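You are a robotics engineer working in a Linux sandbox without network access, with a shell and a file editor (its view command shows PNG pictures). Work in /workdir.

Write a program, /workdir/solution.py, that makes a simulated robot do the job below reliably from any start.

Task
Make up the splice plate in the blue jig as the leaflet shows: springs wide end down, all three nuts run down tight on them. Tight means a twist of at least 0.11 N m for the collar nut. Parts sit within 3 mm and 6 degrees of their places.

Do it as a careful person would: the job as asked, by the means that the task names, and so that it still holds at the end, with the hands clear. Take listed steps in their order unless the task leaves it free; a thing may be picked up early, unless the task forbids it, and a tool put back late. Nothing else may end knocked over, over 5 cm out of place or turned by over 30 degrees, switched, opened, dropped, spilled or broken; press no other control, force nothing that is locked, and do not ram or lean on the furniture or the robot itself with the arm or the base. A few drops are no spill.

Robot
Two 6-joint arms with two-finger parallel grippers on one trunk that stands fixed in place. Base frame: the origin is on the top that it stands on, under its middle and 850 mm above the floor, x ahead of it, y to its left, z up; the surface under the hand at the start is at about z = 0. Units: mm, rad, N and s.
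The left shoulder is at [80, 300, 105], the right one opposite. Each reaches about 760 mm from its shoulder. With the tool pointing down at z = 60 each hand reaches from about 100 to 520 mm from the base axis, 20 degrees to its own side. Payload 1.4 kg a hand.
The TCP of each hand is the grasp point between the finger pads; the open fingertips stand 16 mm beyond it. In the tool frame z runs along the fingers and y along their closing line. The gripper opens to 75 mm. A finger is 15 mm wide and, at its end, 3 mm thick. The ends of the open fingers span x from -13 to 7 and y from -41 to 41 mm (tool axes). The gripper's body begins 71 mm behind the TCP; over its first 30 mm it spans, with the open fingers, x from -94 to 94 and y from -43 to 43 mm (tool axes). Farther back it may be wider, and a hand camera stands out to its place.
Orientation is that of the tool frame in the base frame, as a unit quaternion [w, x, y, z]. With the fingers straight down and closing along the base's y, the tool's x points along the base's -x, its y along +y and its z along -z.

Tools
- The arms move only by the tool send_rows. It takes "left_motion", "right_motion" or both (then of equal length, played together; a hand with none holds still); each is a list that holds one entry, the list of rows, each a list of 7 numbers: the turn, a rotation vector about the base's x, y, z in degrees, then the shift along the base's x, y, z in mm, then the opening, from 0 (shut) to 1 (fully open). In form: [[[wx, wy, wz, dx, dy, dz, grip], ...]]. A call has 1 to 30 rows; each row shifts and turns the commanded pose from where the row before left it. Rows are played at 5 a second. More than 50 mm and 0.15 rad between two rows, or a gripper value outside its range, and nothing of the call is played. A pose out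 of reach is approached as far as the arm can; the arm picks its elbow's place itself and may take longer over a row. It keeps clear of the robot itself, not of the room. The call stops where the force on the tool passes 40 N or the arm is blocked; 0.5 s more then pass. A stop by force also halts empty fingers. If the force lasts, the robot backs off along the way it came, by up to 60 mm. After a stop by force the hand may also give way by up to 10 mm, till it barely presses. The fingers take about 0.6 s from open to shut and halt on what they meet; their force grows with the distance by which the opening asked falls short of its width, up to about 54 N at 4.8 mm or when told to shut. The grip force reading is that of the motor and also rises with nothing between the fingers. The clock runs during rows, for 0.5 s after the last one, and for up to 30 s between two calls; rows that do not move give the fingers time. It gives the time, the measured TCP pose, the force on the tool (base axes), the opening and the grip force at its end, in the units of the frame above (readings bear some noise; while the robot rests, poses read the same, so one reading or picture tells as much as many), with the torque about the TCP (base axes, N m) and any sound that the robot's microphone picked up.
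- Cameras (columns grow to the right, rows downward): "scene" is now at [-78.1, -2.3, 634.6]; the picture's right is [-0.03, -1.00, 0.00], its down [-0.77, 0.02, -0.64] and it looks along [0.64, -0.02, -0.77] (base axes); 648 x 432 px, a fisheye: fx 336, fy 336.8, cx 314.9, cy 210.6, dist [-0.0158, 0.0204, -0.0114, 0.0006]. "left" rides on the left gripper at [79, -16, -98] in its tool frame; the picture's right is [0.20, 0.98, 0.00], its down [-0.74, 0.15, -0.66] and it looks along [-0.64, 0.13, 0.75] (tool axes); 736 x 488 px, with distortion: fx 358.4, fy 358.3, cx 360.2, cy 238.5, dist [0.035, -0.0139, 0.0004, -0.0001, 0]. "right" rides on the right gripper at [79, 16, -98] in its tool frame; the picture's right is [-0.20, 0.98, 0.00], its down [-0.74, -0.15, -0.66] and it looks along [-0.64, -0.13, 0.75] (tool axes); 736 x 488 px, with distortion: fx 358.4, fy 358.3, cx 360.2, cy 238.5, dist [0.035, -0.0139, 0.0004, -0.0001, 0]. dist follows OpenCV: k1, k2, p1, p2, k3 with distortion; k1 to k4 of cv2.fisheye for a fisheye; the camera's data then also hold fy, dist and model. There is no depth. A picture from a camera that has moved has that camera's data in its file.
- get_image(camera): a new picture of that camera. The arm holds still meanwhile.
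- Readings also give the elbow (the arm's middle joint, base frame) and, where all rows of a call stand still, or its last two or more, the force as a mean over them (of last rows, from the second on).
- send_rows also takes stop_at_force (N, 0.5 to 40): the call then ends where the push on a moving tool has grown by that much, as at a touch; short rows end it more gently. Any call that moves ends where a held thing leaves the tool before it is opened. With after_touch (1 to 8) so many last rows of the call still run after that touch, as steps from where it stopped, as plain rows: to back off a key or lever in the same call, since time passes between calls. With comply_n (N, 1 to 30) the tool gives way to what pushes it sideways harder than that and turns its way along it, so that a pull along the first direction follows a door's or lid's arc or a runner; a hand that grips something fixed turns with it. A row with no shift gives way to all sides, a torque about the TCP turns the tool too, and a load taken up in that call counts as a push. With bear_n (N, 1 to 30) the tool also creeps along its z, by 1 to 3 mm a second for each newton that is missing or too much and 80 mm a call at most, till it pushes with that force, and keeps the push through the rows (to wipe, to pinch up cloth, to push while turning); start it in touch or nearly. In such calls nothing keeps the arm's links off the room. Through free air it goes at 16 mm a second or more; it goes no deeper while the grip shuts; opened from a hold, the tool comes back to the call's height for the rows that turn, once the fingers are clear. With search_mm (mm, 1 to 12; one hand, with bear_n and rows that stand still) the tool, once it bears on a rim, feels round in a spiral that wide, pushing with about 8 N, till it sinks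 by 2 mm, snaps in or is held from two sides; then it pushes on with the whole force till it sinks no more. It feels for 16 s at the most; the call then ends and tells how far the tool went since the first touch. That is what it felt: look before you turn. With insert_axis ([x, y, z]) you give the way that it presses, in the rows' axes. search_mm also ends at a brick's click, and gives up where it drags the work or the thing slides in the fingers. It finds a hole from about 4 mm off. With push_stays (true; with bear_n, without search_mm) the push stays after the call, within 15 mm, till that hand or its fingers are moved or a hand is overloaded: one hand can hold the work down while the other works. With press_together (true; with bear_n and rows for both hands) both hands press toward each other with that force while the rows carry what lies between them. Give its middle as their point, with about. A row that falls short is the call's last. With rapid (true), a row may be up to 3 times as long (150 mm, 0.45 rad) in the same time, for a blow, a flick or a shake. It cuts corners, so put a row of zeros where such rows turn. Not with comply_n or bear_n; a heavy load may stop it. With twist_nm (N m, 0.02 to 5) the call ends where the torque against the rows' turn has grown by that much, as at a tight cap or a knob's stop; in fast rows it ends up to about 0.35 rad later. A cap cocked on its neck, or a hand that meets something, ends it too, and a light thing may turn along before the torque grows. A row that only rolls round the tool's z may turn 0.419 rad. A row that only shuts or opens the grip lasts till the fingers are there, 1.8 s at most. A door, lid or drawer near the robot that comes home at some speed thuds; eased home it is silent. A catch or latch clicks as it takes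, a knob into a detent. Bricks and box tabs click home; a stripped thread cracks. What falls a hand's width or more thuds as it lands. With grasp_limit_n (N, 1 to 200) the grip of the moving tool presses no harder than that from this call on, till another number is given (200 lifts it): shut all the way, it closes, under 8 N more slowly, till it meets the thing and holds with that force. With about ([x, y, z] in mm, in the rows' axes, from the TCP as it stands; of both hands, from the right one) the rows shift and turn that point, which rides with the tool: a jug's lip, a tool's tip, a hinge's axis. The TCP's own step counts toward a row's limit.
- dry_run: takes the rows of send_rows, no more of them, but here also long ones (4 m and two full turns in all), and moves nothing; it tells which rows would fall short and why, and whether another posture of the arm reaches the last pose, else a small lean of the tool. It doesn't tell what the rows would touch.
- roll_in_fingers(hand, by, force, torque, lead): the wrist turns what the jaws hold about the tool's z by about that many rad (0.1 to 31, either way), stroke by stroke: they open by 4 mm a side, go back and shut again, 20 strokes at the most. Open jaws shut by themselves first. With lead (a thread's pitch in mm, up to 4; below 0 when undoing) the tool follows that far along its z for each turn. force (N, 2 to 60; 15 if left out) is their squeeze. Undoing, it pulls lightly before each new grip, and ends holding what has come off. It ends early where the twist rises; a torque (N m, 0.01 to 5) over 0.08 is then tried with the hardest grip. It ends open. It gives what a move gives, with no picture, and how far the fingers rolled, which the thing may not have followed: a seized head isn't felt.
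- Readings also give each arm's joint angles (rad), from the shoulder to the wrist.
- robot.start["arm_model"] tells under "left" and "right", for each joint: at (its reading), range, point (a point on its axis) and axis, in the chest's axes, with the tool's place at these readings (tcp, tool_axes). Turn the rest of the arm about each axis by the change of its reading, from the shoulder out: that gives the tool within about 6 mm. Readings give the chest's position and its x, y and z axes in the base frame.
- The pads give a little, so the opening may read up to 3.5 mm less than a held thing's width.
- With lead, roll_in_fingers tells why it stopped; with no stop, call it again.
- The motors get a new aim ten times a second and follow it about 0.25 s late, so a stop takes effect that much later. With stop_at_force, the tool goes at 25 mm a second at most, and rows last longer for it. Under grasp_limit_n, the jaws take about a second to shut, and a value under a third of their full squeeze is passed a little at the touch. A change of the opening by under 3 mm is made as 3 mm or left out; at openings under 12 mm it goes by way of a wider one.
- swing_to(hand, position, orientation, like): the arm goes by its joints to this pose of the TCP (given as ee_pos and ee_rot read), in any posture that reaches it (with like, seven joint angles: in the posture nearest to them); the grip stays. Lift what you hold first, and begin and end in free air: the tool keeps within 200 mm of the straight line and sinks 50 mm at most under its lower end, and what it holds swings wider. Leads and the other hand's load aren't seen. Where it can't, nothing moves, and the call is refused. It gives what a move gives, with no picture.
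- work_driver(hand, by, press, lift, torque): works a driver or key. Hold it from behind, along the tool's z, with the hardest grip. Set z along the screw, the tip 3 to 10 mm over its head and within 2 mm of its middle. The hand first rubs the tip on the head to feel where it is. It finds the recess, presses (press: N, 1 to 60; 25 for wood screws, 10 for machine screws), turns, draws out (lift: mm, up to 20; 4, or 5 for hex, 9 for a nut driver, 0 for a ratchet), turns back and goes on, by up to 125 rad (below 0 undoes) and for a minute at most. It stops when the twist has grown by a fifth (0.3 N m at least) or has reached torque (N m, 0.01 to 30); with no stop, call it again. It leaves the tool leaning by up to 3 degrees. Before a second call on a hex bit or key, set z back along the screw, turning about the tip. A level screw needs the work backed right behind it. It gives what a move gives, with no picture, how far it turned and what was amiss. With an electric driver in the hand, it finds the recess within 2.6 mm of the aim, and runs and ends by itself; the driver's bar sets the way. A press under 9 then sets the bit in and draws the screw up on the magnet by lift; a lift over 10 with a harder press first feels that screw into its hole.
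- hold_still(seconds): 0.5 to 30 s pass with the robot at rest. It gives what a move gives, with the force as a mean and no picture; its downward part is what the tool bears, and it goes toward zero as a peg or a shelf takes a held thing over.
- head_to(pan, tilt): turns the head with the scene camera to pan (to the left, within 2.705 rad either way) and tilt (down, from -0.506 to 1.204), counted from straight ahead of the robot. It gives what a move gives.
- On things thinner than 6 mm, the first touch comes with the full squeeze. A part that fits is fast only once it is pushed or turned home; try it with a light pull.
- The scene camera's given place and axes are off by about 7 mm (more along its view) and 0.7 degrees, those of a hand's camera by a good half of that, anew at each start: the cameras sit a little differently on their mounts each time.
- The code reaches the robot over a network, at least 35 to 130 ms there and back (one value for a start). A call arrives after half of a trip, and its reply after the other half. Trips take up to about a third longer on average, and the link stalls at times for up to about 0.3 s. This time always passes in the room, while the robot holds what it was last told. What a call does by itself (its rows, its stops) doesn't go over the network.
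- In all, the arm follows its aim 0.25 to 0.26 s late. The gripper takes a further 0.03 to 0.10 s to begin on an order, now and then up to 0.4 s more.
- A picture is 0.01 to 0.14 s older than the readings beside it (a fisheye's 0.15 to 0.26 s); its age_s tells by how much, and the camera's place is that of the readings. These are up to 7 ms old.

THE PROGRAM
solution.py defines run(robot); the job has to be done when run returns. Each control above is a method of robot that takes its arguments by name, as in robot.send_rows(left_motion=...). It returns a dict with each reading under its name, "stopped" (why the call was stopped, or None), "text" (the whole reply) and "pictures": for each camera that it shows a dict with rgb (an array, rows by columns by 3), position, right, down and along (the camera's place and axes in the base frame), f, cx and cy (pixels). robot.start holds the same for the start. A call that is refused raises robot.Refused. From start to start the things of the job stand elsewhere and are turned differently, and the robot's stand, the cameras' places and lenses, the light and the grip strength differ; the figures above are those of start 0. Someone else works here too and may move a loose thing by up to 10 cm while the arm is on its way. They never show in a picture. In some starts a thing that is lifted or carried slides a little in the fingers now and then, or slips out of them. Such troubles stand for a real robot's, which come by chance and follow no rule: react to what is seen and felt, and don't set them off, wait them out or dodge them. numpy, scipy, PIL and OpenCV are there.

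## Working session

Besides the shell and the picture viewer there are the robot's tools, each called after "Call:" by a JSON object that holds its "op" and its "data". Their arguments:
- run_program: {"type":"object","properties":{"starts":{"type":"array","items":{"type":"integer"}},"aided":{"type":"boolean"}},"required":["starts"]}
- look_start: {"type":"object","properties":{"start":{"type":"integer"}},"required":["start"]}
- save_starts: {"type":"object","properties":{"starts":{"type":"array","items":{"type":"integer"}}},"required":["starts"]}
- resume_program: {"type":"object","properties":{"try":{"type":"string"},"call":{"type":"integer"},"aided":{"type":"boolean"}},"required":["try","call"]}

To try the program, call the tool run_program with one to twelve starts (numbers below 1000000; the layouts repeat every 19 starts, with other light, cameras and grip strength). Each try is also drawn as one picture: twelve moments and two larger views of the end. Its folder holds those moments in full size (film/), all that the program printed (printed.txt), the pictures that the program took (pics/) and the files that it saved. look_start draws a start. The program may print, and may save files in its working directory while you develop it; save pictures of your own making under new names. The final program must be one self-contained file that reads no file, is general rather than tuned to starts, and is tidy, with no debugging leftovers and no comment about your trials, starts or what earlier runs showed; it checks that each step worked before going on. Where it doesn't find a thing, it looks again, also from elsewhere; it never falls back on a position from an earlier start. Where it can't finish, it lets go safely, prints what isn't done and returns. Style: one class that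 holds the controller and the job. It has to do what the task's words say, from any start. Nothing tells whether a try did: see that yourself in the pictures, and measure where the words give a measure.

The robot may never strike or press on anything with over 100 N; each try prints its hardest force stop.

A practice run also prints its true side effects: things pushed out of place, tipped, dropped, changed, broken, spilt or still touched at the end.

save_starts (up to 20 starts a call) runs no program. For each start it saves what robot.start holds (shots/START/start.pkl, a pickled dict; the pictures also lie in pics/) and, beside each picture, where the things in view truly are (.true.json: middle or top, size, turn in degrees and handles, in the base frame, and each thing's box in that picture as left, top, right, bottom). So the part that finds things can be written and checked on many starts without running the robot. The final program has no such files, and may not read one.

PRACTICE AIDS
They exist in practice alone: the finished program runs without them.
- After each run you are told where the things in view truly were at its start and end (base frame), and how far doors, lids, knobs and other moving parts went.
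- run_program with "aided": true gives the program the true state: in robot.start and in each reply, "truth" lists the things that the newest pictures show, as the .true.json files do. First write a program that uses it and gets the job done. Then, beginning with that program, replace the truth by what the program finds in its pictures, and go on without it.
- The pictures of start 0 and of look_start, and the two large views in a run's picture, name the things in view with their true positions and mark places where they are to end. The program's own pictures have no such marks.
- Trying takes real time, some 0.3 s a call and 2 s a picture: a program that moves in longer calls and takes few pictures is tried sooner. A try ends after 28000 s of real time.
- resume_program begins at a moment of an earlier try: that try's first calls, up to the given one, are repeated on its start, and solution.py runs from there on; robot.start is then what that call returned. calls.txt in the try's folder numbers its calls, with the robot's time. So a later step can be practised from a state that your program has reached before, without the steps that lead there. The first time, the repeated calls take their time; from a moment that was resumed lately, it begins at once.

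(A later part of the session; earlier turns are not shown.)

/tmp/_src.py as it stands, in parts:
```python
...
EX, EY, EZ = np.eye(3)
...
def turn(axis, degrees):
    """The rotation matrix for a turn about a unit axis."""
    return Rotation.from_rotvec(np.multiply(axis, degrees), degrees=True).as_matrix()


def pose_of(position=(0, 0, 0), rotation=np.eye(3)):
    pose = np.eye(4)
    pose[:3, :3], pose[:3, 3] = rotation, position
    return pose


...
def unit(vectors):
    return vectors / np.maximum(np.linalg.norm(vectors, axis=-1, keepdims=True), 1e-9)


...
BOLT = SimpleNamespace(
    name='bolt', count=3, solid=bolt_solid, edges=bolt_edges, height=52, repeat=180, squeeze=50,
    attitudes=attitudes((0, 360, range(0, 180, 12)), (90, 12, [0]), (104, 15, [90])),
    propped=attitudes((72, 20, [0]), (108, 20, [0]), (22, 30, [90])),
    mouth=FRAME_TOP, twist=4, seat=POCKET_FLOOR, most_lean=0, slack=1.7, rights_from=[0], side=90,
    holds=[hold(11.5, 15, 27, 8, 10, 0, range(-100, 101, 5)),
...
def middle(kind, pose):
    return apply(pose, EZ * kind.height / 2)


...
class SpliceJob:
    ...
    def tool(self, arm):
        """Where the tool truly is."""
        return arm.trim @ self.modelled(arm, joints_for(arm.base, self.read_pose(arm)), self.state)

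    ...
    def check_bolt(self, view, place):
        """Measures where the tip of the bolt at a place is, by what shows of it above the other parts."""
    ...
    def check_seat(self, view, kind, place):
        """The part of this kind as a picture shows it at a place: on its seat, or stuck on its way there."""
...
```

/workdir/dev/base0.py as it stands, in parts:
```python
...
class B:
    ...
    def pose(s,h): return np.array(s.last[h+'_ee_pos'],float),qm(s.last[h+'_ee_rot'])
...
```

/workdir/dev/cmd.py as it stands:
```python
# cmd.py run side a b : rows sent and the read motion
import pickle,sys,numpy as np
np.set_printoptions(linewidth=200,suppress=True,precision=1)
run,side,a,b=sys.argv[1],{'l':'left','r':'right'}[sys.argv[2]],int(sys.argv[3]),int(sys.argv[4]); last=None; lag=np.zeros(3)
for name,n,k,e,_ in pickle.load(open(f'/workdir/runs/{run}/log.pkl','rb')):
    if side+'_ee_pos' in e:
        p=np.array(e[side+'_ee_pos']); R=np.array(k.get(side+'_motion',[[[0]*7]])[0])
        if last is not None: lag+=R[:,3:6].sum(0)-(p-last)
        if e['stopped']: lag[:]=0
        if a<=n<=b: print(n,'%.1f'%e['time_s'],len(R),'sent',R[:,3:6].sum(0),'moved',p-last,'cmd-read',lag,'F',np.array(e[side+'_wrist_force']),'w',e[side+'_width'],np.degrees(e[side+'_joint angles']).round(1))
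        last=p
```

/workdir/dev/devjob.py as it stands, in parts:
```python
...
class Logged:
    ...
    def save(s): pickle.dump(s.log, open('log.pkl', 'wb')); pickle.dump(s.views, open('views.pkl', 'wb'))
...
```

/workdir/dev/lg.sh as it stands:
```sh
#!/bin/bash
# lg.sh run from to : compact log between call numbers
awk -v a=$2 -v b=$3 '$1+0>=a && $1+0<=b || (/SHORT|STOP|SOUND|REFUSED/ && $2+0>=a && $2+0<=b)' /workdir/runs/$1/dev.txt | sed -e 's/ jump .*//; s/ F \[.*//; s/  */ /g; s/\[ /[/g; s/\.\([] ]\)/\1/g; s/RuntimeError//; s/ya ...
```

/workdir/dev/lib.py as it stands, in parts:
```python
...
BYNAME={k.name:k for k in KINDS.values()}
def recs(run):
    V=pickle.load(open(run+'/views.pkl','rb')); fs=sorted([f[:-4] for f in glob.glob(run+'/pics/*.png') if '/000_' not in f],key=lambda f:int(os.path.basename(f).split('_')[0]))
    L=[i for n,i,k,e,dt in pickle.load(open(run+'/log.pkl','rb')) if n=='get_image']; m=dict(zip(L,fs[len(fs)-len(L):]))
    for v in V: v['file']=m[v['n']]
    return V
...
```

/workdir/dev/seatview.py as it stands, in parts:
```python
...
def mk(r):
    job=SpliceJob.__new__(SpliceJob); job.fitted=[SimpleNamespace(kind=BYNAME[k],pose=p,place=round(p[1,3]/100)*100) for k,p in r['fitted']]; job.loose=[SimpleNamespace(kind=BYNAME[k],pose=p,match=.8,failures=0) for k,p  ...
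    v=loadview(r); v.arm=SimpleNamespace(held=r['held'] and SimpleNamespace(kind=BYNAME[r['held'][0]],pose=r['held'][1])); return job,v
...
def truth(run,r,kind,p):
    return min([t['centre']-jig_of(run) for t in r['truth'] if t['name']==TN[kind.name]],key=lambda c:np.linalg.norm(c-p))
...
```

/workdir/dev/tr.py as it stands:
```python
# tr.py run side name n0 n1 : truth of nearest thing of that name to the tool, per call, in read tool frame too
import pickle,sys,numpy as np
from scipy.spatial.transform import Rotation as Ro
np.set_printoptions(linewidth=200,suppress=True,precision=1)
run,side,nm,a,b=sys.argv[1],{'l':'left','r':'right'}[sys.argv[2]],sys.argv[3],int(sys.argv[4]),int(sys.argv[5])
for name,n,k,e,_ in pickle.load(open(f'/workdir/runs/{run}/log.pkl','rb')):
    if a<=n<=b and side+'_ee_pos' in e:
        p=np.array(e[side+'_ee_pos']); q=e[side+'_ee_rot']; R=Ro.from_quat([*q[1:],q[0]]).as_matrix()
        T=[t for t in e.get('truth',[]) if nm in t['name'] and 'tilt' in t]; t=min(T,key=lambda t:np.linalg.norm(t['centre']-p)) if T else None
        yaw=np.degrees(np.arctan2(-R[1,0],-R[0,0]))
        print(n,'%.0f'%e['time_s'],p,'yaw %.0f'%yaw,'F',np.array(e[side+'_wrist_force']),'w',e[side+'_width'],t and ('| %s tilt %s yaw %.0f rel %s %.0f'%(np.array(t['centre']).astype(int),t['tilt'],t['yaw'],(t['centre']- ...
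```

```bash
cd /workdir/dev && export OMP_NUM_THREADS=1 OPENBLAS_NUM_THREADS=1; python tr.py 015_start73 r nut 884 899 | cut -c1-200; python cmd.py 015_start73 r 884 899 | cut -c1-220; grep -E "roll|TROUBLE|nut dz" ../runs/015_start74/dev.txt | awk '$1>1430 && $1<1460' | cut -c1-200
```

```text
884 1255 [ 204.5 -420.5  174. ] yaw -39 F [ 0.3 -0.3 -0.9] w 33.8 | [280  50  94] tilt 1 yaw 151 rel [249.5 412.9  26.4] -170 
885 1256 [ 204.4 -420.5  174. ] yaw -39 F [-0.2 -0.8  0.6] w 33.8 | [280  50  92] tilt 1 yaw 151 rel [249.9 413.   28.3] -170 
887 1257 [ 204.4 -420.5  174. ] yaw -39 F [-0.2 -0.3 -0.2] w 33.8 | [278  50  88] tilt 1 yaw 151 rel [252.3 411.7  31.9] -170 
888 1258 [ 204.4 -420.5  174. ] yaw -39 F [ 0.  -0.8  0.1] w 33.8 | [279  50  88] tilt 1 yaw 151 rel [251.6 412.3  32.1] -170 
889 1258 [ 204.4 -420.5  174. ] yaw -39 F [ 0.9 -1.   0.4] w 33.8 | [279  50  88] tilt 1 yaw 151 rel [251.6 412.3  32.1] -170 
890 1259 [ 204.4 -420.5  174. ] yaw -39 F [-0.4 -1.2 -0.2] w 33.8 | [278  49  88] tilt 2 yaw 151 rel [251.7 410.9  32. ] -170 
891 1260 [ 204.4 -420.5  174. ] yaw -39 F [-0.4 -0.4  0.8] w 33.8 | [279  48  88] tilt 2 yaw 150 rel [250.3 410.8  32.3] -171 
892 1260 [ 204.4 -420.5  174. ] yaw -39 F [ 0.4  0.2 -0.6] w 33.8 | [280  48  87] tilt 2 yaw 150 rel [249.8 411.4  33.5] -171 
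893 1261 [ 204.4 -420.5  174. ] yaw -39 F [ 0.  -0.2 -0.4] w 33.8 | [279  48  85] tilt 2 yaw 150 rel [251.  410.8  35.3] -171 
894 1262 [ 204.4 -420.5  174. ] yaw -39 F [0.2 0.4 0.2] w 33.8 | [278  48  84] tilt 2 yaw 150 rel [252.  410.1  36.1] -171 
895 1265 [ 204.3 -420.5  174. ] yaw -39 F [ 0.   0.  -0.4] w 33.8 | [281  57  85] tilt 2 yaw -47 rel [254.9 419.1  34.4] -8 
896 1267 [ 204.3 -420.5  174. ] yaw -39 F [ 1.3 -0.6 -0.6] w 33.8 | [284  93  49] tilt 180 yaw 26 rel [283.1 448.7  65. ] 65 
897 1270 [ 204.3 -420.4  174. ] yaw -39 F [ 0.6 -1.   0.5] w 33.8 | [284  93  49] tilt 180 yaw 26 rel [283.  448.6  65. ] 65 
899 1272 [ 204.3 -420.4  174. ] yaw -39 F [ 0.2 -0.4  0.2] w 33.8 | [284  93  49] tilt 180 yaw 26 rel [283.  448.6  65. ] 65 
884 1255.1 1 sent [0 0 0] moved [0. 0. 0.] cmd-read [-1.4  0.1 -0.2] F [ 0.3 -0.3 -0.9] w 33.8 [-40.  -19.2   0.  108.3  77.9  89.6  -1. ]
885 1255.9 1 sent [0 0 0] moved [-0.1  0.   0. ] cmd-read [-1.3  0.1 -0.2] F [-0.2 -0.8  0.6] w 33.8 [-40.  -19.2   0.  108.3  77.9  89.6  -1. ]
887 1256.8 1 sent [0 0 0] moved [0. 0. 0.] cmd-read [-1.3  0.1 -0.2] F [-0.2 -0.3 -0.2] w 33.8 [-40.  -19.2   0.  108.3  77.9  89.6  -1. ]
888 1257.5 1 sent [0 0 0] moved [0. 0. 0.] cmd-read [-1.3  0.1 -0.2] F [ 0.  -0.8  0.1] w 33.8 [-40.  -19.2   0.  108.3  77.9  89.6  -1. ]
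889 1258.3 1 sent [0 0 0] moved [0. 0. 0.] cmd-read [-1.3  0.1 -0.2] F [ 0.9 -1.   0.4] w 33.8 [-40.  -19.2   0.  108.3  77.9  89.6  -1. ]
890 1259.0 1 sent [0 0 0] moved [0. 0. 0.] cmd-read [-1.3  0.1 -0.2] F [-0.4 -1.2 -0.2] w 33.8 [-40.  -19.2   0.  108.3  77.9  89.6  -1. ]
891 1259.8 1 sent [0 0 0] moved [0. 0. 0.] cmd-read [-1.3  0.1 -0.2] F [-0.4 -0.4  0.8] w 33.8 [-40.  -19.2   0.  108.3  77.9  89.6  -0.9]
892 1260.5 1 sent [0 0 0] moved [0. 0. 0.] cmd-read [-1.3  0.1 -0.2] F [ 0.4  0.2 -0.6] w 33.8 [-40.  -19.2   0.  108.3  77.9  89.6  -0.9]
893 1261.3 1 sent [0 0 0] moved [0. 0. 0.] cmd-read [-1.3  0.1 -0.2] F [ 0.  -0.2 -0.4] w 33.8 [-40.  -19.2   0.  108.3  77.9  89.6  -0.9]
894 1262.0 1 sent [0 0 0] moved [0. 0. 0.] cmd-read [-1.3  0.1 -0.2] F [0.2 0.4 0.2] w 33.8 [-40.  -19.2   0.  108.3  77.9  89.6  -0.9]
895 1265.4 1 sent [0 0 0] moved [-0.1  0.   0. ] cmd-read [-1.2  0.1 -0.2] F [ 0.   0.  -0.4] w 33.8 [-40.  -19.2   0.  108.3  77.9  89.6  -0.9]
896 1266.8 1 sent [0 0 0] moved [0. 0. 0.] cmd-read [-1.2  0.1 -0.2] F [ 1.3 -0.6 -0.6] w 33.8 [-40.  -19.2   0.  108.3  77.9  89.6  -0.9]
897 1270.5 1 sent [0 0 0] moved [0.  0.1 0. ] cmd-read [-1.2 -0.  -0.2] F [ 0.6 -1.   0.5] w 33.8 [-40.  -19.2   0.  108.3  78.   89.6  -0.9]
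899 1271.9 1 sent [0 0 0] moved [0. 0. 0.] cmd-read [-1.2 -0.  -0.2] F [ 0.2 -0.4  0.2] w 33.8 [-40.  -19.2   0.  108.3  78.   89.6  -0.9]
1447 t2001  roll -194 True tool [ 0.4  2.4 96.9] w 19.8 F [-2.9, -0.7, 13.2] Tz 0.1
1450 t2006 TROUBLE RuntimeError('the nut is no longer on its bolt') ['attempt', 'run_down', 'regrip', 'check_nut', 'check_nut']
```

```bash
cd /workdir/dev && export OMP_NUM_THREADS=1 OPENBLAS_NUM_THREADS=1; for s in 57 58 59 60 62 64 65 68 70 73 74 75; do awk -v s=$s '/ATTEMPT nut/{f=1} / load .* nut /{l=$0} / adv /{a=$0} / roll /{ if(f){ split(l,x,"\\|"); print s, substr(x[1],index(x[1],"nut")), x[2]; print "      ", a; print "      ", $0; f=0}}' ../runs/015_start$s/dev.txt; done | sed -e 's/ jump .*//; s/  */ /g; s/\[ /[/g' | paste - - - | sed -e 's/lean [0-9.]* yaw [-0-9]*//; s/ t[0-9]* / /g; s/tilt.*yaw [-0-9.]*//' | cut -c1-260
```

```text
57 nut [0.9 101.6 91.6]  true [1. 102. 90.] 	 564 adv 4 short 5.8 miss [0. -0.5 5.8] F [0.7, 0.5, 12.6]	 565 roll -238 True tool [1. 102.5 101.2] w 17.1 F [-2.2, -1.5, 14.1] Tz 0.1
57 nut [0.4 0. 92. ]  true [0. -1. 91.] 	 689 adv 6 short 5.2 miss [-0.5 0.2 5.2] F [1.2, -0.9, 8.3]	 690 roll -195 True tool [1. 1.4 96.8] w 19.9 F [-1.4, -0.8, 12.4] Tz 0.02
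57 nut [-0.3 -101. 91.9]  true [-1. -101. 91.] 	 823 adv 5 short 5.1 miss [-1.2 -0.5 5.1] F [2.3, -2.9, 9.8]	 824 roll -204 True tool [0.6 -99.5 96.6] w 19.9 F [0.5, -1.9, 7.5] Tz 0.08
58 nut [-0.4 99. 91.2]  true [0. 99. 90.] 	 705 adv 4 short 6.2 miss [-0.3 -0. 6.2] F [1.9, -0.6, 7.4]	 706 roll -178 True tool [0.8 101.3 100. ] w 19.8 F [0.1, -1.5, 9.7] Tz 0.08
58 nut [0.3 0.4 92.9]  true [1. 1. 91.] 	 826 adv 9 short 5.9 miss [-1.1 -0.9 5.9] F [0.8, -0.3, 15.3]	 827 roll -194 True tool [1.1 2.9 97.1] w 19.8 F [-2.8, -1.1, 13.8] Tz 0.05
58 nut [-0.4 -98.9 91.7]  true [-1. -98. 89.] 	 929 adv 6 short 7.4 miss [-0.3 -0.3 7.4] F [1.9, 3.1, 7.7]	 930 roll -216 True tool [-1.6 -98. 100.1] w 19.8 F [1.9, 2.1, 3.8] Tz 0.08
59 nut [0.2 98. 92.2]  true [1. 99. 91.] 	 651 adv 3 short 6.7 miss [-1. 0.3 6.7] F [3.7, -1.0, 7.5]	 652 roll -194 True tool [1.6 100.6 100.9] w 19.8 F [-1.1, -1.7, 6.9] Tz 0.07
59 nut [0.6 -0.8 92.4]  true [1. 1. 90.] 	 782 adv 8 short 6.0 miss [-0.8 -0.6 6. ] F [2.5, -1.9, 11.2]	 783 roll -204 True tool [2.6 1.4 97.6] w 19.6 F [-2.2, 0.5, 10.0] Tz 0.06
59 nut [-0.1 -99.9 91.8]  true [-1. -100. 90.] 	 873 adv 5 short 6.2 miss [0.8 -0.2 6.2] F [0.9, 2.8, 9.1]	 874 roll -230 True tool [0.4 -98.7 98.7] w 19.8 F [3.2, 0.8, 4.1] Tz 0.07
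60 nut [-0.6 100.7 90.9]  true [0. 100. 93.] 	 674 adv 6 short 2.8 miss [0.2 0.5 2.8] F [1.0, 1.0, 10.4]	 675 roll -237 True tool [1.8 100.8 96.8] w 19.8 F [0.6, -1.2, 9.5] Tz -0.01
60 nut [-0.5 -0.6 89.9]  true [0. -2. 91.] 	 784 adv 5 short 3.6 miss [-0.8 0.5 3.6] F [2.7, -1.1, 12.4]	 785 roll -188 True tool [2.4 -0.3 96.9] w 19.4 F [0.0, 0.7, 8.7] Tz 0.06
60 nut [-1.2 -100.8 90.8]  true [-1. -100. 89.] 	 891 adv 6 short 4.7 miss [1.2 -0.2 4.7] F [-2.0, -0.8, 8.7]	 892 roll -212 True tool [-1.9 -98.5 96.3] w 19.7 F [2.9, 0.8, 8.8] Tz 0.03
62 nut [1.4 99.9 92.7]  true [0. 99. 91.] 	 614 adv 7 short 6.7 miss [0.5 0.6 6.7] F [1.5, 4.1, 5.4]	 615 roll -214 True tool [0.8 100.1 99.9] w 19.8 F [3.5, 3.3, 1.8] Tz 0.08
62 nut [1.4 99.9 92.7]  true [0. 99. 91.] 	 696 adv 4 short -1.5 miss [-0.9 -0.2 -1.5] F [1.8, 2.4, 0.9]	 698 roll -207 False tool [-0.1 103.6 90.2] w 17.5 F [1.6, 4.5, 4.7] Tz 0.01
62 nut [1.5 0.5 90.7]  true [0. 0. 89.] 	 735 adv 5 short 5.4 miss [0.6 -0.3 5.4] F [0.8, 2.5, 9.3]	 736 roll -229 True tool [-0. 0.2 97.8] w 19.8 F [3.3, -0.8, 7.3] Tz 0.06
62 nut [0.6 -102. 91.2]  true [1. -102. 92.] 	 856 adv 6 short 2.7 miss [0.1 -0.8 2.7] F [0.9, 3.1, 13.3]	 857 roll -185 True tool [-0.7 -99. 95.2] w 19.8 F [2.2, -0.6, 10.2] Tz 0.05
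64 nut [0.1 99.2 92.4]  true [0. 101. 92.] 	 578 adv 4 short 5.4 miss [0.1 -1.1 5.4] F [3.5, 1.1, 9.3]	 579 roll -187 True tool [1.2 100.2 98.1] w 19.8 F [1.0, -2.2, 8.6] Tz 0.07
64 nut [0.8 0.2 91.3]  true [1. 1. 90.] 	 699 adv 8 short 5.2 miss [-0.1 -0.2 5.2] F [2.1, -1.6, 8.9]	 700 roll -201 True tool [1.5 1.4 97.6] w 19.8 F [-0.3, -3.3, 9.4] Tz 0.08
64 nut [0.5 -101.5 90. ]  true [1. -101. 88.] 	 793 adv 7 short 6.2 miss [0.8 -0.4 6.2] F [0.8, 1.2, 9.5]	 794 roll -228 True tool [-0.7 -99.6 98.4] w 19.8 F [1.7, -1.4, 10.8] Tz 0.05
65 nut [-0. 100.7 91.9]  true [0. 100. 92.] 	 632 adv 4 short 5.3 miss [1. 0.7 5.3] F [3.1, -0.3, 7.0]	 633 roll -183 True tool [1. 100.7 97.6] w 19.5 F [1.8, -0.7, 0.6] Tz 0.05
65 nut [0.1 -0.7 91.7]  true [0. -1. 91.] 	 755 adv 6 short 5.3 miss [-0.1 -0.4 5.3] F [1.9, -0.6, 7.7]	 756 roll -204 True tool [1.7 1.2 98.8] w 19.7 F [-0.2, -0.7, 9.9] Tz 0.01
65 nut [-0.5 -101.1 90.8]  true [-1. -100. 89.] 	 870 adv 4 short 6.6 miss [0.1 -0.5 6.6] F [1.0, 4.7, 5.1]	 871 roll -210 True tool [0.4 -97.3 98.5] w 19.7 F [3.0, 1.9, 2.8] Tz 0.05
68 nut [-0.5 98.2 91. ]  true [0. 100. 92.] 	 706 adv 5 short 4.0 miss [-0.4 -0.2 4. ] F [-2.1, 1.8, 14.2]	 707 roll -225 True tool [2.9 101.4 94.5] w 19.9 F [0.2, -1.2, 12.2] Tz 0.02
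68 nut [-0.4 -0.1 91.4]  true [0. 1. 91.] 	 827 adv 8 short 5.4 miss [0. -0.8 5.4] F [3.4, -0.9, 9.7]	 828 roll -182 True tool [1.2 0.9 97.4] w 19.9 F [0.0, -3.1, 11.3] Tz 0.04
68 nut [1.2 -100.9 90.4]  true [1. -101. 90.] 	 982 adv 4 short 5.0 miss [-0.7 -0.1 5. ] F [2.0, -1.5, 8.5]	 983 roll -192 True tool [1.2 -99.7 96.2] w 19.7 F [0.6, -1.9, 6.4] Tz 0.05
70 nut [1.4 100. 93.3]  true [1. 100. 90.] 	 617 adv 9 short 6.1 miss [-1.1 -0.4 6.1] F [2.2, -0.2, 14.0]	 618 roll -201 True tool [0.7 102.3 97.6] w 19.8 F [-2.9, -2.0, 15.2] Tz 0.08
70 nut [0.7 -0.6 92.3]  true [0. 2. 92.] 	 709 adv 6 short 5.5 miss [0.8 -0.5 5.5] F [0.3, 3.7, 11.1]	 710 roll -209 True tool [0.7 0.4 96.2] w 19.8 F [2.1, 1.7, 4.8] Tz 0.03
70 nut [0.1 -100. 92. ]  true [0. -100. 91.] 	 805 adv 5 short 5.1 miss [0.8 0.2 5.1] F [-0.6, 0.6, 12.1]	 806 roll -223 True tool [0.2 -98.9 95.6] w 19.8 F [1.1, -1.2, 8.0] Tz 0.04
73 nut [1.1 101.1 91.1]  true [1. 102. 91.] 	 646 adv 5 short 4.6 miss [-0.3 -0.5 4.6] F [1.5, 0.7, 9.3]	 647 roll -224 True tool [2.1 102.7 98. ] w 19.8 F [-0.7, -0.8, 8.4] Tz 0.02
73 nut [-0.4 -1.3 92.2]  true [0. -1. 92.] 	 768 adv 5 short 4.4 miss [-0.4 -1. 4.4] F [3.0, -0.7, 12.8]	 769 roll -186 True tool [0.9 1.1 96.3] w 19.8 F [-1.2, -1.1, 12.3] Tz 0.04
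73 nut [0.3 -99.4 90.2]  true [0. -100. 92.] 	 894 adv 8 short 3.6 miss [-0.7 -0.8 3.6] F [2.9, -2.1, 9.5]	 895 roll -200 True tool [0.9 -93.1 99.6] w 19.8 F [1.8, 0.8, 8.4] Tz 0.07
73 nut [0.7 -100.2 91.7]  true [1. -100. 92.] 	 1201 adv 6 short 3.6 miss [-2. -1. 3.6] F [4.2, 0.2, 14.4]	 1202 roll -198 True tool [2.2 -99.1 96.7] w 19.8 F [-1.5, -0.9, 13.3] Tz 0.05
74 nut [-0.3 99.7 92.5]  true [0. 100. 91.] 	 1337 adv 4 short 5.8 miss [-0.9 -0.3 5.8] F [3.0, -0.1, 10.2]	 1338 roll -179 True tool [2. 101.5 98.8] w 19.8 F [0.7, -1.8, 8.8] Tz 0.04
74 nut [-0.1 -0.2 92.5]  true [0. 0. 91.] 	 1446 adv 6 short 5.1 miss [-0.9 -0.5 5.1] F [1.0, -1.6, 11.5]	 1447 roll -194 True tool [0.4 2.4 96.9] w 19.8 F [-2.9, -0.7, 13.2] Tz 0.1
74 nut [-0.1 -0.2 92.5]  true [0. 0. 91.] 	 1463 adv 4 short -0.3 miss [0.6 -0.2 -0.3] F [3.5, -3.9, 1.7]	 1465 roll -129 True tool [1.3 0.9 100.7] w 19.8 F [2.0, -2.4, 2.0] Tz 0.05
74 nut [-0.1 -98.7 91. ]  true [-3. -101. 89.] 	 1570 adv 4 short 6.6 miss [0.4 -0.2 6.6] F [1.2, 3.4, 7.2]	 1571 roll -212 True tool [-1.3 -99.5 98.5] w 19.8 F [2.0, 3.3, 3.1] Tz 0.05
74 nut [-0.1 -98.7 91. ]  true [-3. -101. 89.] 	 1592 adv 4 short 0.4 miss [0.2 0. 0.4] F [0.5, 0.1, 1.1]	 1594 roll -96 True tool [-1.6 -102. 96.1] w 19.8 F [2.0, 2.2, 3.8] Tz 0.08
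74 nut [-0.1 -98.7 91. ]  true [-3. -101. 89.] 	 1614 adv 3 short -0.7 miss [-0.5 -0.3 -0.7] F [3.5, 4.3, 1.3]	 1616 roll -90 True tool [-2.5 -101.6 98.4] w 19.8 F [1.7, 1.6, 3.0] Tz 0.05
74 nut [-0.1 -98.7 91. ]  true [-3. -101. 89.] 	 1650 adv 4 short 0.1 miss [0.1 0.3 0.1] F [1.1, 0.1, 1.2]	 1652 roll -93 True tool [-2.2 -101.7 93.5] w 19.8 F [2.0, 0.9, 4.0] Tz 0.03
74 nut [-0.1 -98.7 91. ]  true [-3. -101. 89.] 	 1672 adv 3 short 0.5 miss [0. 0.7 0.5] F [3.1, 3.5, 2.4]	 1674 roll -110 True tool [-1.7 -101. 94. ] w 19.8 F [1.7, 1.9, 2.1] Tz 0.07
74 nut [-0.1 -98.7 91. ]  true [-3. -101. 89.] 	 1694 adv 4 short -3.0 miss [-0.7 -1.4 -3. ] F [3.6, 4.9, 1.6]	 1697 roll -100 True tool [-1.6 -101.7 93.2] w 19.8 F [2.1, 1.8, 1.5] Tz 0.07
74 nut [-0.1 -98.7 91. ]  true [-3. -101. 89.] 	 1724 adv 4 short -0.3 miss [0.2 -0.6 -0.3] F [3.9, 4.3, 1.6]	 1726 roll -100 True tool [-2.1 -101. 92.2] w 17.2 F [1.7, 0.8, 0.2] Tz 0.04
74 nut [-0.1 -98.7 91. ]  true [-3. -101. 89.] 	 1755 adv 5 short -0.8 miss [-0.3 -0.6 -0.8] F [3.2, 5.2, 1.3]	 1757 roll -116 True tool [-2. -101.2 90.9] w 19.8 F [2.6, 3.4, 1.4] Tz 0.04
75 nut [0.3 99.6 91.8]  true [0. 99. 93.] 	 724 adv 7 short 3.0 miss [-0.1 -0. 3. ] F [1.0, 2.7, 12.0]	 725 roll -214 True tool [-0.5 101. 95.9] w 20.0 F [-0.7, -1.4, 11.4] Tz 0.05
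75 nut [0.3 99.6 91.8]  true [0. 99. 93.] 	 793 adv 4 short -0.9 miss [-0.1 0.1 -0.9] F [3.2, 1.2, 1.5]	 795 roll -231 False tool [1. 102.8 89.3] w 17.2 F [2.7, 1.7, 2.1] Tz -0.25
75 nut [-0.4 -1.1 92.8]  true [0. -1. 91.] 	 862 adv 5 short 5.8 miss [-1. -0.5 5.8] F [-1.2, 1.1, 9.9]	 863 roll -177 True tool [0.8 1.9 97.4] w 20.0 F [-4.2, -2.6, 16.8] Tz 0.05
75 nut [0.2 -98.6 90.4]  true [1. -98. 90.] 	 1035 adv 4 short 5.2 miss [-1.2 -0.7 5.2] F [2.9, -2.3, 9.4]	 1036 roll -193 True tool [1.1 -98.3 97.4] w 19.6 F [-0.7, -1.6, 10.2] Tz 0.1
```

```bash
cd /workdir/dev && export OMP_NUM_THREADS=1 OPENBLAS_NUM_THREADS=1; ./lg.sh 015_start62 660 712 | cut -c1-220; python tr.py 015_start62 l nut 676 686 | cut -c1-230; ./lg.sh 015_start75 765 810 | cut -c1-220;  python tr.py 015_start75 l nut 774 782 | cut -c1-230
```

```text
 660 t953 roll -209 True tool [-0.7 102.2 95 ] w 20.0
 663 t959 nut dz 0.7 dyaw 1 nut [2.6 100.2 77.8] lean 0.1 yaw 59 | true [0 100 76] tilt 0 yaw -60
 668 t968 roll -238 True tool [1.7 101.5 95.8] w 17.4
 671 t974 nut dz -0.6 dyaw 24 nut [1.3 100.2 76.1] lean 0.1 yaw 27 | true [0 100 75] tilt 0 yaw 88
 675 t984 roll -211 True tool [-0.6 102.4 91.2] w 17.7
 678 t989 nut dz -0.8 dyaw -29 nut [0.2 99.8 74.2] lean 0.1 yaw 28 | true [0 100 74] tilt 0 yaw -91
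 STOP 683 send_rows stopped in row 10 (left hand): the held thing left the tool; the commanded pose is now the measured one
 683 t999 TROUBLE (the left arm was stopped: stopped in row 10 (left hand): the held thing left the tool; the commanded pose is now the measured one) [attempt, run_down, 
 686 t1004 ATTEMPT nut 100.0 cpu 147
 688 t1007 seat 0.65 nut [0.4 100 74.2] lean 0.1 yaw 24 | true [0 100 74] tilt 0 yaw -97
 688 t1007 search None []
 688 t1007 searched; missing []
 688 t1007 plan nut 100.0 (left, lean, 0, lvl, 8.5, bite, 3.5, open, 38, give, 0.0, direct)
 690 t1012 locate 0.65 nut [-0.1 100.9 74.5] lean 0.2 yaw 23 | true [0 100 74] tilt 0 yaw -97
 692 t1014 locate 0.69 nut [-0.1 101.3 74.9] lean 0.1 yaw 24 | true [0 100 74] tilt 0 yaw -97
 696 t1018 adv 4 short -1.5 miss [-0.9 -0.2 -1.5]
 697 t1020 width 19.8
 STOP 698 send_rows stopped in row 3 (left hand): the torque grew by the amount asked; the commanded pose is now the measured one
 698 t1022 roll -207 False tool [-0.1 103.6 90.2] w 17.5
 701 t1026 nut dz 0.8 dyaw -29 nut [1.9 100.3 75.5] lean 0.2 yaw 19 | true [0 100 74] tilt 0 yaw -101
 STOP 706 send_rows stopped in row 11 (left hand): the torque grew by the amount asked; the commanded pose is now the measured one
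 706 t1036 roll -60 False tool [2.2 100.3 92.8] w 17.3
 709 t1041 FITTED nut 100.0 [(washer, [-1, 100, 44], 0, -16), (spring, [-1, 100, 57], 0, -27), (bolt, [0, 100, 52], 0, 88), (nut, [0, 100, 74], 0, -103)]
 710 t1042 ATTEMPT nut 0.0 cpu 148
 710 t1042 plan nut 0.0 (left, lean, 0, lvl, 8.5, bite, 3.5, open, 38, give, 0.0, direct)
 712 t1048 locate 0.77 nut [140.6 -318.6 18.1] lean 0.1 yaw 32 | true [140 -320 19] tilt 0 yaw -90
676 985 [279.6 605.6  91. ] yaw -66 F [2.  2.9 0.1] w 35.8 | [280 600  74] tilt 0 yaw -91 rel [-5.6 -2.3 16.8] -25 
677 989 [276.7 601.   90.1] yaw 170 F [2.3 4.4 0.4] w 35.8 | [280 600  74] tilt 0 yaw -91 rel [ 3.5  0.6 16.1] 99 
679 991 [278.6 605.8  92.3] yaw 148 F [-1.9 -4.8 -0.5] w 35.8 | [280 600  74] tilt 0 yaw -91 rel [ 4.4  4.9 18.1] 121 
680 992 [277.6 604.4  92.5] yaw 147 F [ 0.5 -0.5  0.8] w 35.8 | [280 600  74] tilt 0 yaw -91 rel [ 4.5  2.9 18.4] 122 
681 993 [278.  603.6  92.1] yaw 146 F [-0.5 -2.4  0.4] w 35.8 | [280 600  74] tilt 0 yaw -91 rel [ 3.7  2.4 18. ] 123 
682 996 [277.7 603.1  92. ] yaw 146 F [-0.3 -0.8  2.6] w 20.1 | [280 600  74] tilt 0 yaw -91 rel [ 3.7  1.8 17.9] 123 
683 999 [264.1 603.9  93.9] yaw 4 F [-1.3  1.   0.2] w 0.0 | [283 600  75] tilt 4 yaw -97 rel [-19.6  -6.   17.6] -101 stopped in row 10 (left hand): the held thing left the tool; the commanded pose is now the measured one
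684 1001 [263.6 603.6  94.3] yaw 4 F [-2.9 -4.7 -1.8] w 12.0 | [280 600  74] tilt 0 yaw -97 rel [-17.2  -5.6  19.1] -101 
685 1002 [266.5 605.2 118.1] yaw 4 F [-3.4 -3.8 -2.5] w 12.0 | [280 600  74] tilt 0 yaw -97 rel [-15.3  -8.2  43.1] -101 
686 1004 [269.5 604.2 147.3] yaw 4 F [3.1 3.1 1.4] w 12.0 | [280 600  74] tilt 0 yaw -97 rel [-11.6 -10.5  72.5] -101 
 766 t972 nut dz 0.8 dyaw 3 nut [0.4 98.8 77.9] lean 0.1 yaw 1 | true [0 100 77] tilt 0 yaw -2
 769 t979 roll -244 True tool [0.7 101.5 94.2] w 20.0
 772 t985 nut dz -0.6 dyaw -3 nut [-0.1 99 76.1] lean 0.2 yaw -4 | true [0 100 76] tilt 0 yaw 115
 774 t991 roll -240 True tool [-0.6 99.8 92.9] w 20.0
 777 t996 nut dz 0.8 dyaw 5 nut [0.6 98.4 75.8] lean 0.1 yaw 4 | true [0 100 74] tilt 0 yaw -118
 STOP 780 send_rows stopped in row 12 (left hand): the held thing left the tool; the commanded pose is now the measured one
 780 t1005 TROUBLE (the left arm was stopped: stopped in row 12 (left hand): the held thing left the tool; the commanded pose is now the measured one) [attempt, run_down,
 783 t1009 ATTEMPT nut 100.0 cpu 95
 785 t1012 seat 0.63 nut [0.4 100 74.2] lean 0.1 yaw 43 | true [0 99 74] tilt 0 yaw -137
 785 t1012 search None []
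 785 t1012 searched; missing []
 785 t1012 plan nut 100.0 (left, lean, 0, lvl, 8.5, bite, 3.5, open, 38, give, 0.0, direct)
 787 t1017 locate 0.63 nut [-0.1 100.3 74.3] lean 0.1 yaw -13 | true [0 99 74] tilt 0 yaw -137
 789 t1019 locate 0.63 nut [0.2 99.2 74.5] lean 0.1 yaw -14 | true [0 99 74] tilt 0 yaw -137
 793 t1022 adv 4 short -0.9 miss [-0.1 0.1 -0.9]
 794 t1024 width 20.0
 STOP 795 send_rows stopped in row 4 (left hand): the torque grew by the amount asked; the commanded pose is now the measured one
 795 t1026 roll -231 False tool [1 102.8 89.3] w 17.2
 798 t1029 nut dz 0.9 dyaw -28 nut [0.3 99 75.2] lean 0.1 yaw 39 | true [0 99 74] tilt 0 yaw -142
 STOP 803 send_rows stopped in row 12 (left hand): the torque grew by the amount asked; the commanded pose is now the measured one
 803 t1038 roll -60 False tool [0.8 100.6 91.7] w 17.2
 806 t1043 FITTED nut 100.0 [(bolt, [0, 99, 52], 0, -92), (washer, [0, 97, 44], 0, -57), (spring, [1, 98, 57], 0, -80), (nut, [0, 100, 74], 0, -144)]
 807 t1044 ATTEMPT nut 0.0 cpu 95
 807 t1044 plan nut 0.0 (right, lean, 0, lvl, 8.5, bite, 3.5, open, 38, give, 0.0, relay)
774 991 [280.1 299.4  92.4] yaw -120 F [ 2.8  0.1 -0.5] w 20.0 | [280 300  74] tilt 0 yaw -118 rel [ 0.1 -1.2 18.4] 2 
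775 992 [280.1 298.3  92.1] yaw -121 F [-0.5 -0.2 -2.3] w 36.0 | [280 300  74] tilt 0 yaw -118 rel [ 1.1 -1.7 18.1] 3 
776 996 [282.6 301.1  92.7] yaw 117 F [2.3 1.4 1.4] w 36.0 | [280 300  74] tilt 0 yaw -118 rel [-0.5  3.2 18.6] 125 
778 998 [282.1 299.9  92.3] yaw 124 F [2.  1.2 1.5] w 36.0 | [280 300  74] tilt 0 yaw -118 rel [-1.6  2.1 18.2] 118 
779 1000 [282.4 299.   93.1] yaw 124 F [-1.4  0.3  0.4] w 20.0 | [280 300  74] tilt 0 yaw -118 rel [-2.5  1.9 19. ] 118 
780 1005 [267.3 309.6  93.5] yaw -45 F [-2.   1.  -1.5] w 0.4 | [280 299  74] tilt 0 yaw -137 rel [-17.6   0.7  18.5] -92 stopped in row 12 (left hand): the held thing left the tool; the commanded pose is now the measured one
781 1006 [267.7 309.4  93.7] yaw -44 F [-3.5  1.  -1.6] w 12.4 | [280 299  74] tilt 0 yaw -137 rel [-17.3   0.3  18.7] -93 
782 1008 [270.3 307.5 116.8] yaw -44 F [-0.6  0.5 -2.4] w 12.4 | [280 299  74] tilt 0 yaw -137 rel [-15.1  -1.4  42. ] -93 
```

```bash
cd /workdir/dev && export OMP_NUM_THREADS=1 OPENBLAS_NUM_THREADS=1; grep -h TROUBLE ../runs/015_start{57,58,59,60,62,64,65,68,70,75}/dev.txt /dev/null | sed 's/RuntimeError//' | cut -c1-150; for s in 57 58 59 60 62 64 65 68 70 75; do echo -n "$s: "; grep -c TROUBLE ../runs/015_start$s/dev.txt; done; ./lg.sh 015_start60 700 800 | grep -B8 -A3 TROUBLE | cut -c1-200
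```

```text
 240 t379 TROUBLE ('the washer slipped out of the fingers') ['attempt', 'lift', 'glide', 'play']
 618 t750 TROUBLE ('the fingers closed badly on the nut') ['attempt', 'take', 'take']
 750 t973 TROUBLE ('the fingers closed badly on the nut') ['attempt', 'take', 'take']
 683 t999 TROUBLE ('the left arm was stopped: stopped in row 10 (left hand): the held thing left the tool; the commanded pose is now the measured one'
  78 t170 TROUBLE ('the bolt is no longer where it was seen') ['attempt', 'lay_down', 'locate', 'locate']
 344 t461 TROUBLE ('the fingers closed badly on the washer') ['attempt', 'take', 'take']
 780 t1005 TROUBLE ('the left arm was stopped: stopped in row 12 (left hand): the held thing left the tool; the commanded pose is now the measured one
 971 t1316 TROUBLE ('the nut slipped out of the fingers') ['attempt', 'lay_down', 'travel', 'route', 'sweep', 'play']
1005 t1363 TROUBLE ('the nut is no longer where it was seen') ['attempt', 'lay_down', 'locate', 'locate']
57: 1
58: 0
59: 0
60: 2
62: 1
64: 0
65: 0
68: 0
70: 0
75: 5
 735 t951 roll -60 False tool [0.5 99.2 91.9] w 17.1
 738 t955 FITTED nut 100.0 [(washer, [-1, 99, 44], 0, 60), (spring, [2, 100, 57], 0, -27), (bolt, [0, 100, 52], 0, 88), (nut, [0, 100, 74], 0, -141)]
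 739 t956 ATTEMPT nut 0.0 cpu 73
 739 t956 plan nut 0.0 (right, lean, 0, lvl, 8.5, bite, 3.5, open, 38, give, 0.0, relay)
 742 t964 locate 0.75 nut [139.9 -385.4 18.4] lean 0.2 yaw 30 | true [140 -385 19] tilt 0 yaw -90
 744 t967 locate 0.79 nut [139.4 -385.5 18.8] lean 0.1 yaw 31 | true [140 -385 19] tilt 0 yaw -90
 749 t971 adv 5 short -1.1 miss [-0.3 0.2 -1.1]
 750 t973 width 23.8
 750 t973 TROUBLE (the fingers closed badly on the nut) [attempt, take, take]
 753 t978 ATTEMPT nut 0.0 cpu 74
 755 t981 locate 0.84 nut [39.8 -166.9 19 ] lean 0.1 yaw 49 | true [40 -165 19] tilt 0 yaw -12
 755 t981 plan nut 0.0 (left, lean, 0, lvl, 8.5, bite, 3.5, open, 38, give, 0.0, direct)
```

```bash
cd /workdir/dev && export OMP_NUM_THREADS=1 OPENBLAS_NUM_THREADS=1; cat > rel2.py <<'EOF'
# seat measure of washers/springs against the bolt measured in the same view
from seatview import *
kind=BYNAME[sys.argv[1]]; rows=[]
for run in sorted(glob.glob('/workdir/runs/015_*')):
    if run.endswith('74'): continue
    for r in recs(run):
        if r['tag']!='release' or not r['loose'] or r['loose'][-1][0]!=kind.name: continue
        job,v=mk(r); place=round(r['loose'][-1][1][1,3]/100)*100
        t=job.check_seat(v,kind,place); c=middle(kind,t.pose); T=truth(run,r,kind,c)
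        if abs(T[0])>6 or abs(T[1]-place)>6 or T[2]>60: continue
        t.place=place; job.fitted.append(t); b=[f for f in job.fitted if f.kind is BOLT and f.place==place][0]; b.pose=pose_of((0,place,26),turn(EZ,90)); p0=b.pose
        tip=job.check_bolt(v,place); TB=truth(run,r,BOLT,np.array([0,place,52]))
        R=v.tool[:3,:3]; x=unit((v.pose[:3,3]-c)[:2]); A=np.array([x,[-x[1],x[0]]])
        rows.append(np.r_[A@(c-T)[:2],A@(tip-TB[:2]),A@(T[:2]-(0,place)),A@(TB[:2]-(0,place)),t.match,b.pose is not p0,int(run[-2:]),r['n']])
v=np.array(rows); np.save(f'/tmp/rel_{kind.name}.npy',v)
print(np.round(v,1))
for nm,d in (('part err',v[:,:2]),('bolt err',v[:,2:4]),('part-bolt err',v[:,:2]-v[:,2:4]),('part-bolt vs jig truth',v[:,:2]-v[:,2:4]-v[:,6:8])): print(nm,d.mean(0),d.std(0))
EOF
(python rel2.py washer > /tmp/w.txt &  python rel2.py spring > /tmp/s.txt; wait); cat /tmp/w.txt /tmp/s.txt
```

```text
[[  0.2  -0.8  -0.   -0.4   1.    0.2   0.    0.    0.7   1.   57.  294. ]
 [ -1.6   1.1  -0.7   0.6   1.4   0.2   0.    0.    0.8   1.   57.  339. ]
 [  0.6  -0.2   0.8   0.7  -1.7   1.1   0.    0.    0.5   1.   57.  381. ]
 [  0.5  -0.7  -0.3   0.5   2.6   1.8   1.    0.3   0.5   1.   58.  377. ]
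 [  0.1  -0.4  -1.1  -0.2  -0.5   3.1   1.2   0.8   0.6   1.   58.  395. ]
 [ -1.6   1.2   0.    0.    2.8  -0.3   0.    0.    0.8   0.   58.  434. ]
 [  0.2   0.5   0.6   0.2  -0.7   0.7   0.    0.    0.7   1.   58.  473. ]
 [ -0.2  -0.6  -0.1   0.2  -2.2   0.5   0.    0.    0.7   1.   59.  376. ]
 [ -0.4  -0.   -0.6  -0.3   1.4   1.4   0.    0.    0.7   1.   59.  413. ]
 [ -0.2   0.3   0.2  -0.    0.9  -0.5   0.    0.    0.7   1.   59.  452. ]
 [  0.2  -0.5  -0.3   0.    1.1   0.9   0.    0.    0.7   1.   60.  281. ]
 [ -1.   -0.3  -1.1   0.2   0.    0.    0.    0.    0.6   1.   60.  323. ]
 [  0.9  -0.6   0.3  -0.   -2.7   1.6   0.    0.    0.4   1.   60.  364. ]
 [  1.3   0.3  -0.2   0.   -2.1  -0.8   0.    0.    0.4   1.   60.  387. ]
 [ -0.1   1.2   1.1   0.8   1.3  -0.7   0.    0.    0.6   1.   62.  353. ]
 [  0.3   1.9  -0.1   1.2   0.4  -0.9   0.    0.    0.6   1.   62.  393. ]
 [  0.6  -0.8   0.6   0.    0.    0.    0.    0.    0.5   1.   62.  435. ]
 [ -2.   -0.5  -0.6  -0.4   1.3   1.9   0.    0.    0.6   1.   64.  328. ]
 [  1.7  -1.6   0.4  -0.3  -0.9  -0.4   0.    0.    0.6   1.   64.  368. ]
 [  2.1  -0.2   0.    0.1  -0.9   0.5   0.    0.    0.6   1.   64.  406. ]
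 [ -0.3  -0.1   0.1   0.4  -0.8  -1.2   0.    0.    0.5   1.   65.  294. ]
 [ -0.3  -0.9  -0.4  -0.6  -2.1   0.7   0.    0.    0.5   1.   65.  335. ]
 [ -0.3  -0.5  -0.8   0.2   0.1  -1.    0.    0.    0.6   1.   65.  354. ]
 [  0.3  -0.    0.9  -0.2  -2.1   0.7   0.    0.    0.5   1.   65.  397. ]
 [ -0.3  -0.2   0.3   0.2  -1.1   0.9   0.    0.    0.6   1.   68.  401. ]
 [ -1.4  -1.6   0.    0.    1.    2.    0.    0.    0.6   0.   68.  450. ]
 [  1.6  -0.    0.6  -0.3  -0.7   0.7   0.    0.    0.5   1.   68.  490. ]
 [ -0.5  -0.4  -0.2  -0.3  -1.    0.1   0.    0.    0.5   1.   70.  323. ]
 [ -0.4   0.2  -0.2  -0.4   0.7   0.7   0.    0.    0.7   1.   70.  360. ]
 [  0.5  -0.4   1.1   0.2   0.5   0.9   0.    0.    0.6   1.   70.  401. ]
 [  0.4  -0.2   0.1  -0.2  -1.9  -1.1   0.    0.    0.6   1.   73.  322. ]
 [  0.3  -0.4   0.3  -0.6  -0.8  -0.6   0.    0.    0.7   1.   73.  365. ]
 [ -0.4   1.1   0.1   0.1  -0.7  -1.2   0.    0.    0.7   1.   73.  408. ]
 [  0.2   0.4   0.3   0.2   2.1   0.7   0.    0.    0.6   1.   75.  316. ]
 [  0.1  -0.8   0.2  -0.7  -1.6   2.3   0.2   1.    0.5   1.   75.  334. ]
 [  3.1   0.2   0.    0.    0.    0.    0.    0.    0.7   0.   75.  390. ]
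 [  1.4   0.7  -0.6   0.3  -3.   -0.2   0.    0.    0.6   1.   75.  408. ]
 [  0.9  -0.5   0.5  -0.3   0.8   0.6   0.    0.    0.6   1.   75.  456. ]]
part err [ 0.16 -0.12] [1.   0.74]
bolt err [0.03 0.03] [0.54 0.4 ]
part-bolt err [ 0.12 -0.15] [0.97 0.61]
part-bolt vs jig truth [ 0.06 -0.2 ] [0.95 0.66]
[[  1.7   0.3   0.    0.   -1.   -0.2   0.    0.    0.6   0.   57.  437. ]
 [ -1.8   1.4  -0.2   0.4   1.6  -1.3   0.    0.    0.8   1.   57.  486. ]
 [  1.1   0.7   0.6   0.3  -1.4  -0.2   0.    0.    0.7   1.   57.  538. ]
 [ -0.7   0.6  -1.1  -0.7   1.6  -1.5   0.6   1.3   0.7   1.   58.  521. ]
 [  1.4  -1.2   0.    0.   -2.8   0.2   0.    0.    0.7   0.   58.  572. ]
 [ -0.2  -0.5   0.6   0.   -2.7   1.7   0.    0.    0.6   1.   58.  652. ]
 [  0.1   0.1   0.4   0.1   0.1   1.4   0.    0.    0.7   1.   58.  680. ]
 [ -0.9  -1.2   0.2   0.2   0.8   0.6   0.    0.    0.6   1.   59.  498. ]
 [ -0.8  -1.2  -0.6  -0.4   0.5   2.2   0.    0.    0.7   1.   59.  549. ]
 [  0.5  -0.8   0.1  -0.2   0.    0.    0.    0.    0.7   1.   59.  627. ]
 [  3.6   0.4   0.    0.   -2.9  -0.8   0.    0.    0.6   0.   60.  446. ]
 [  0.3  -0.8   0.    0.   -2.8   0.5   0.    0.    0.7   0.   60.  496. ]
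 [ -0.5  -0.6  -0.7  -1.    1.9   2.6   0.8   0.6   0.6   1.   60.  527. ]
 [  1.2  -0.4   0.2   0.1  -1.4   2.8   0.    0.    0.6   1.   60.  580. ]
 [  0.9   0.1   0.    0.1  -0.    1.4   0.    0.    0.6   1.   60.  607. ]
 [ -1.    0.9  -0.7   0.5   1.3  -0.6   0.    0.    0.6   1.   62.  483. ]
 [  0.6   0.6   0.4   0.5  -1.4   0.4   0.    0.    0.6   1.   62.  536. ]
 [  0.1  -0.3   0.5  -0.2   1.4   0.2   0.    0.    0.6   1.   62.  587. ]
 [ -1.8  -1.    0.    0.    1.7   2.7   0.    0.    0.7   0.   64.  458. ]
 [  1.3   0.1   0.3  -0.6  -2.2   0.3   0.    0.    0.7   1.   64.  506. ]
 [  1.2   0.1   0.    0.   -0.9   0.4   0.    0.    0.6   0.   64.  553. ]
 [  0.7   0.1   0.2   0.    0.    0.    0.    0.    0.7   1.   65.  450. ]
 [  0.2  -0.6   0.   -0.1  -2.2  -0.    0.    0.    0.6   1.   65.  500. ]
 [  0.8   0.1  -0.3   0.2  -1.3   0.5   0.    0.    0.7   1.   65.  528. ]
 [  0.    0.1   0.    0.   -0.8   0.6   0.    0.    0.6   0.   65.  577. ]
 [  3.2   0.1   0.    0.   -3.   -0.    0.    0.    0.7   0.   68.  541. ]
 [ -2.5  -1.1   0.    0.    1.6   1.2   0.    0.    0.7   0.   68.  595. ]
 [ -0.2  -0.7   0.   -0.5  -0.9  -0.5   0.    0.    0.7   1.   68.  649. ]
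 [ -0.4  -0.2  -0.1   0.2  -1.   -0.1   0.    0.    0.7   1.   70.  454. ]
 [ -0.2  -0.3  -0.2  -0.1   0.1   1.4   0.    0.    0.7   1.   70.  507. ]
 [  0.8  -0.6   0.    0.    0.6   0.8   0.    0.    0.7   0.   70.  556. ]
 [ -1.9   0.   -0.1  -0.7   0.    0.    0.    0.    0.7   1.   73.  457. ]
 [  0.8  -0.5   0.    0.   -0.6   0.8   0.    0.    0.7   0.   73.  513. ]
 [  5.5  -0.3   0.    0.   -2.8  -0.1   0.    0.    0.7   0.   73.  592. ]
 [  1.5   0.7   0.    0.   -1.4  -0.3   0.    0.    0.6   0.   73.  619. ]
 [  1.2  -0.7  -0.5  -0.7  -0.9   2.    0.    1.    0.6   1.   75.  513. ]
 [  1.4  -1.   -0.4  -0.    1.2  -0.8   0.    0.    0.6   1.   75.  566. ]
 [  1.2   0.1  -0.1  -0.8  -1.3   0.7   0.    0.    0.7   1.   75.  591. ]
 [  1.    0.6  -0.1   0.3   0.9   0.5   0.    0.    0.7   1.   75.  671. ]
 [  0.5   1.    0.3   0.3  -1.4   0.2   0.    0.    0.7   1.   75.  697. ]]
part err [ 0.5  -0.15] [1.47 0.65]
bolt err [-0.03 -0.07] [0.36 0.35]
part-bolt err [ 0.53 -0.09] [1.44 0.63]
part-bolt vs jig truth [ 0.49 -0.16] [1.46 0.6 ]
```

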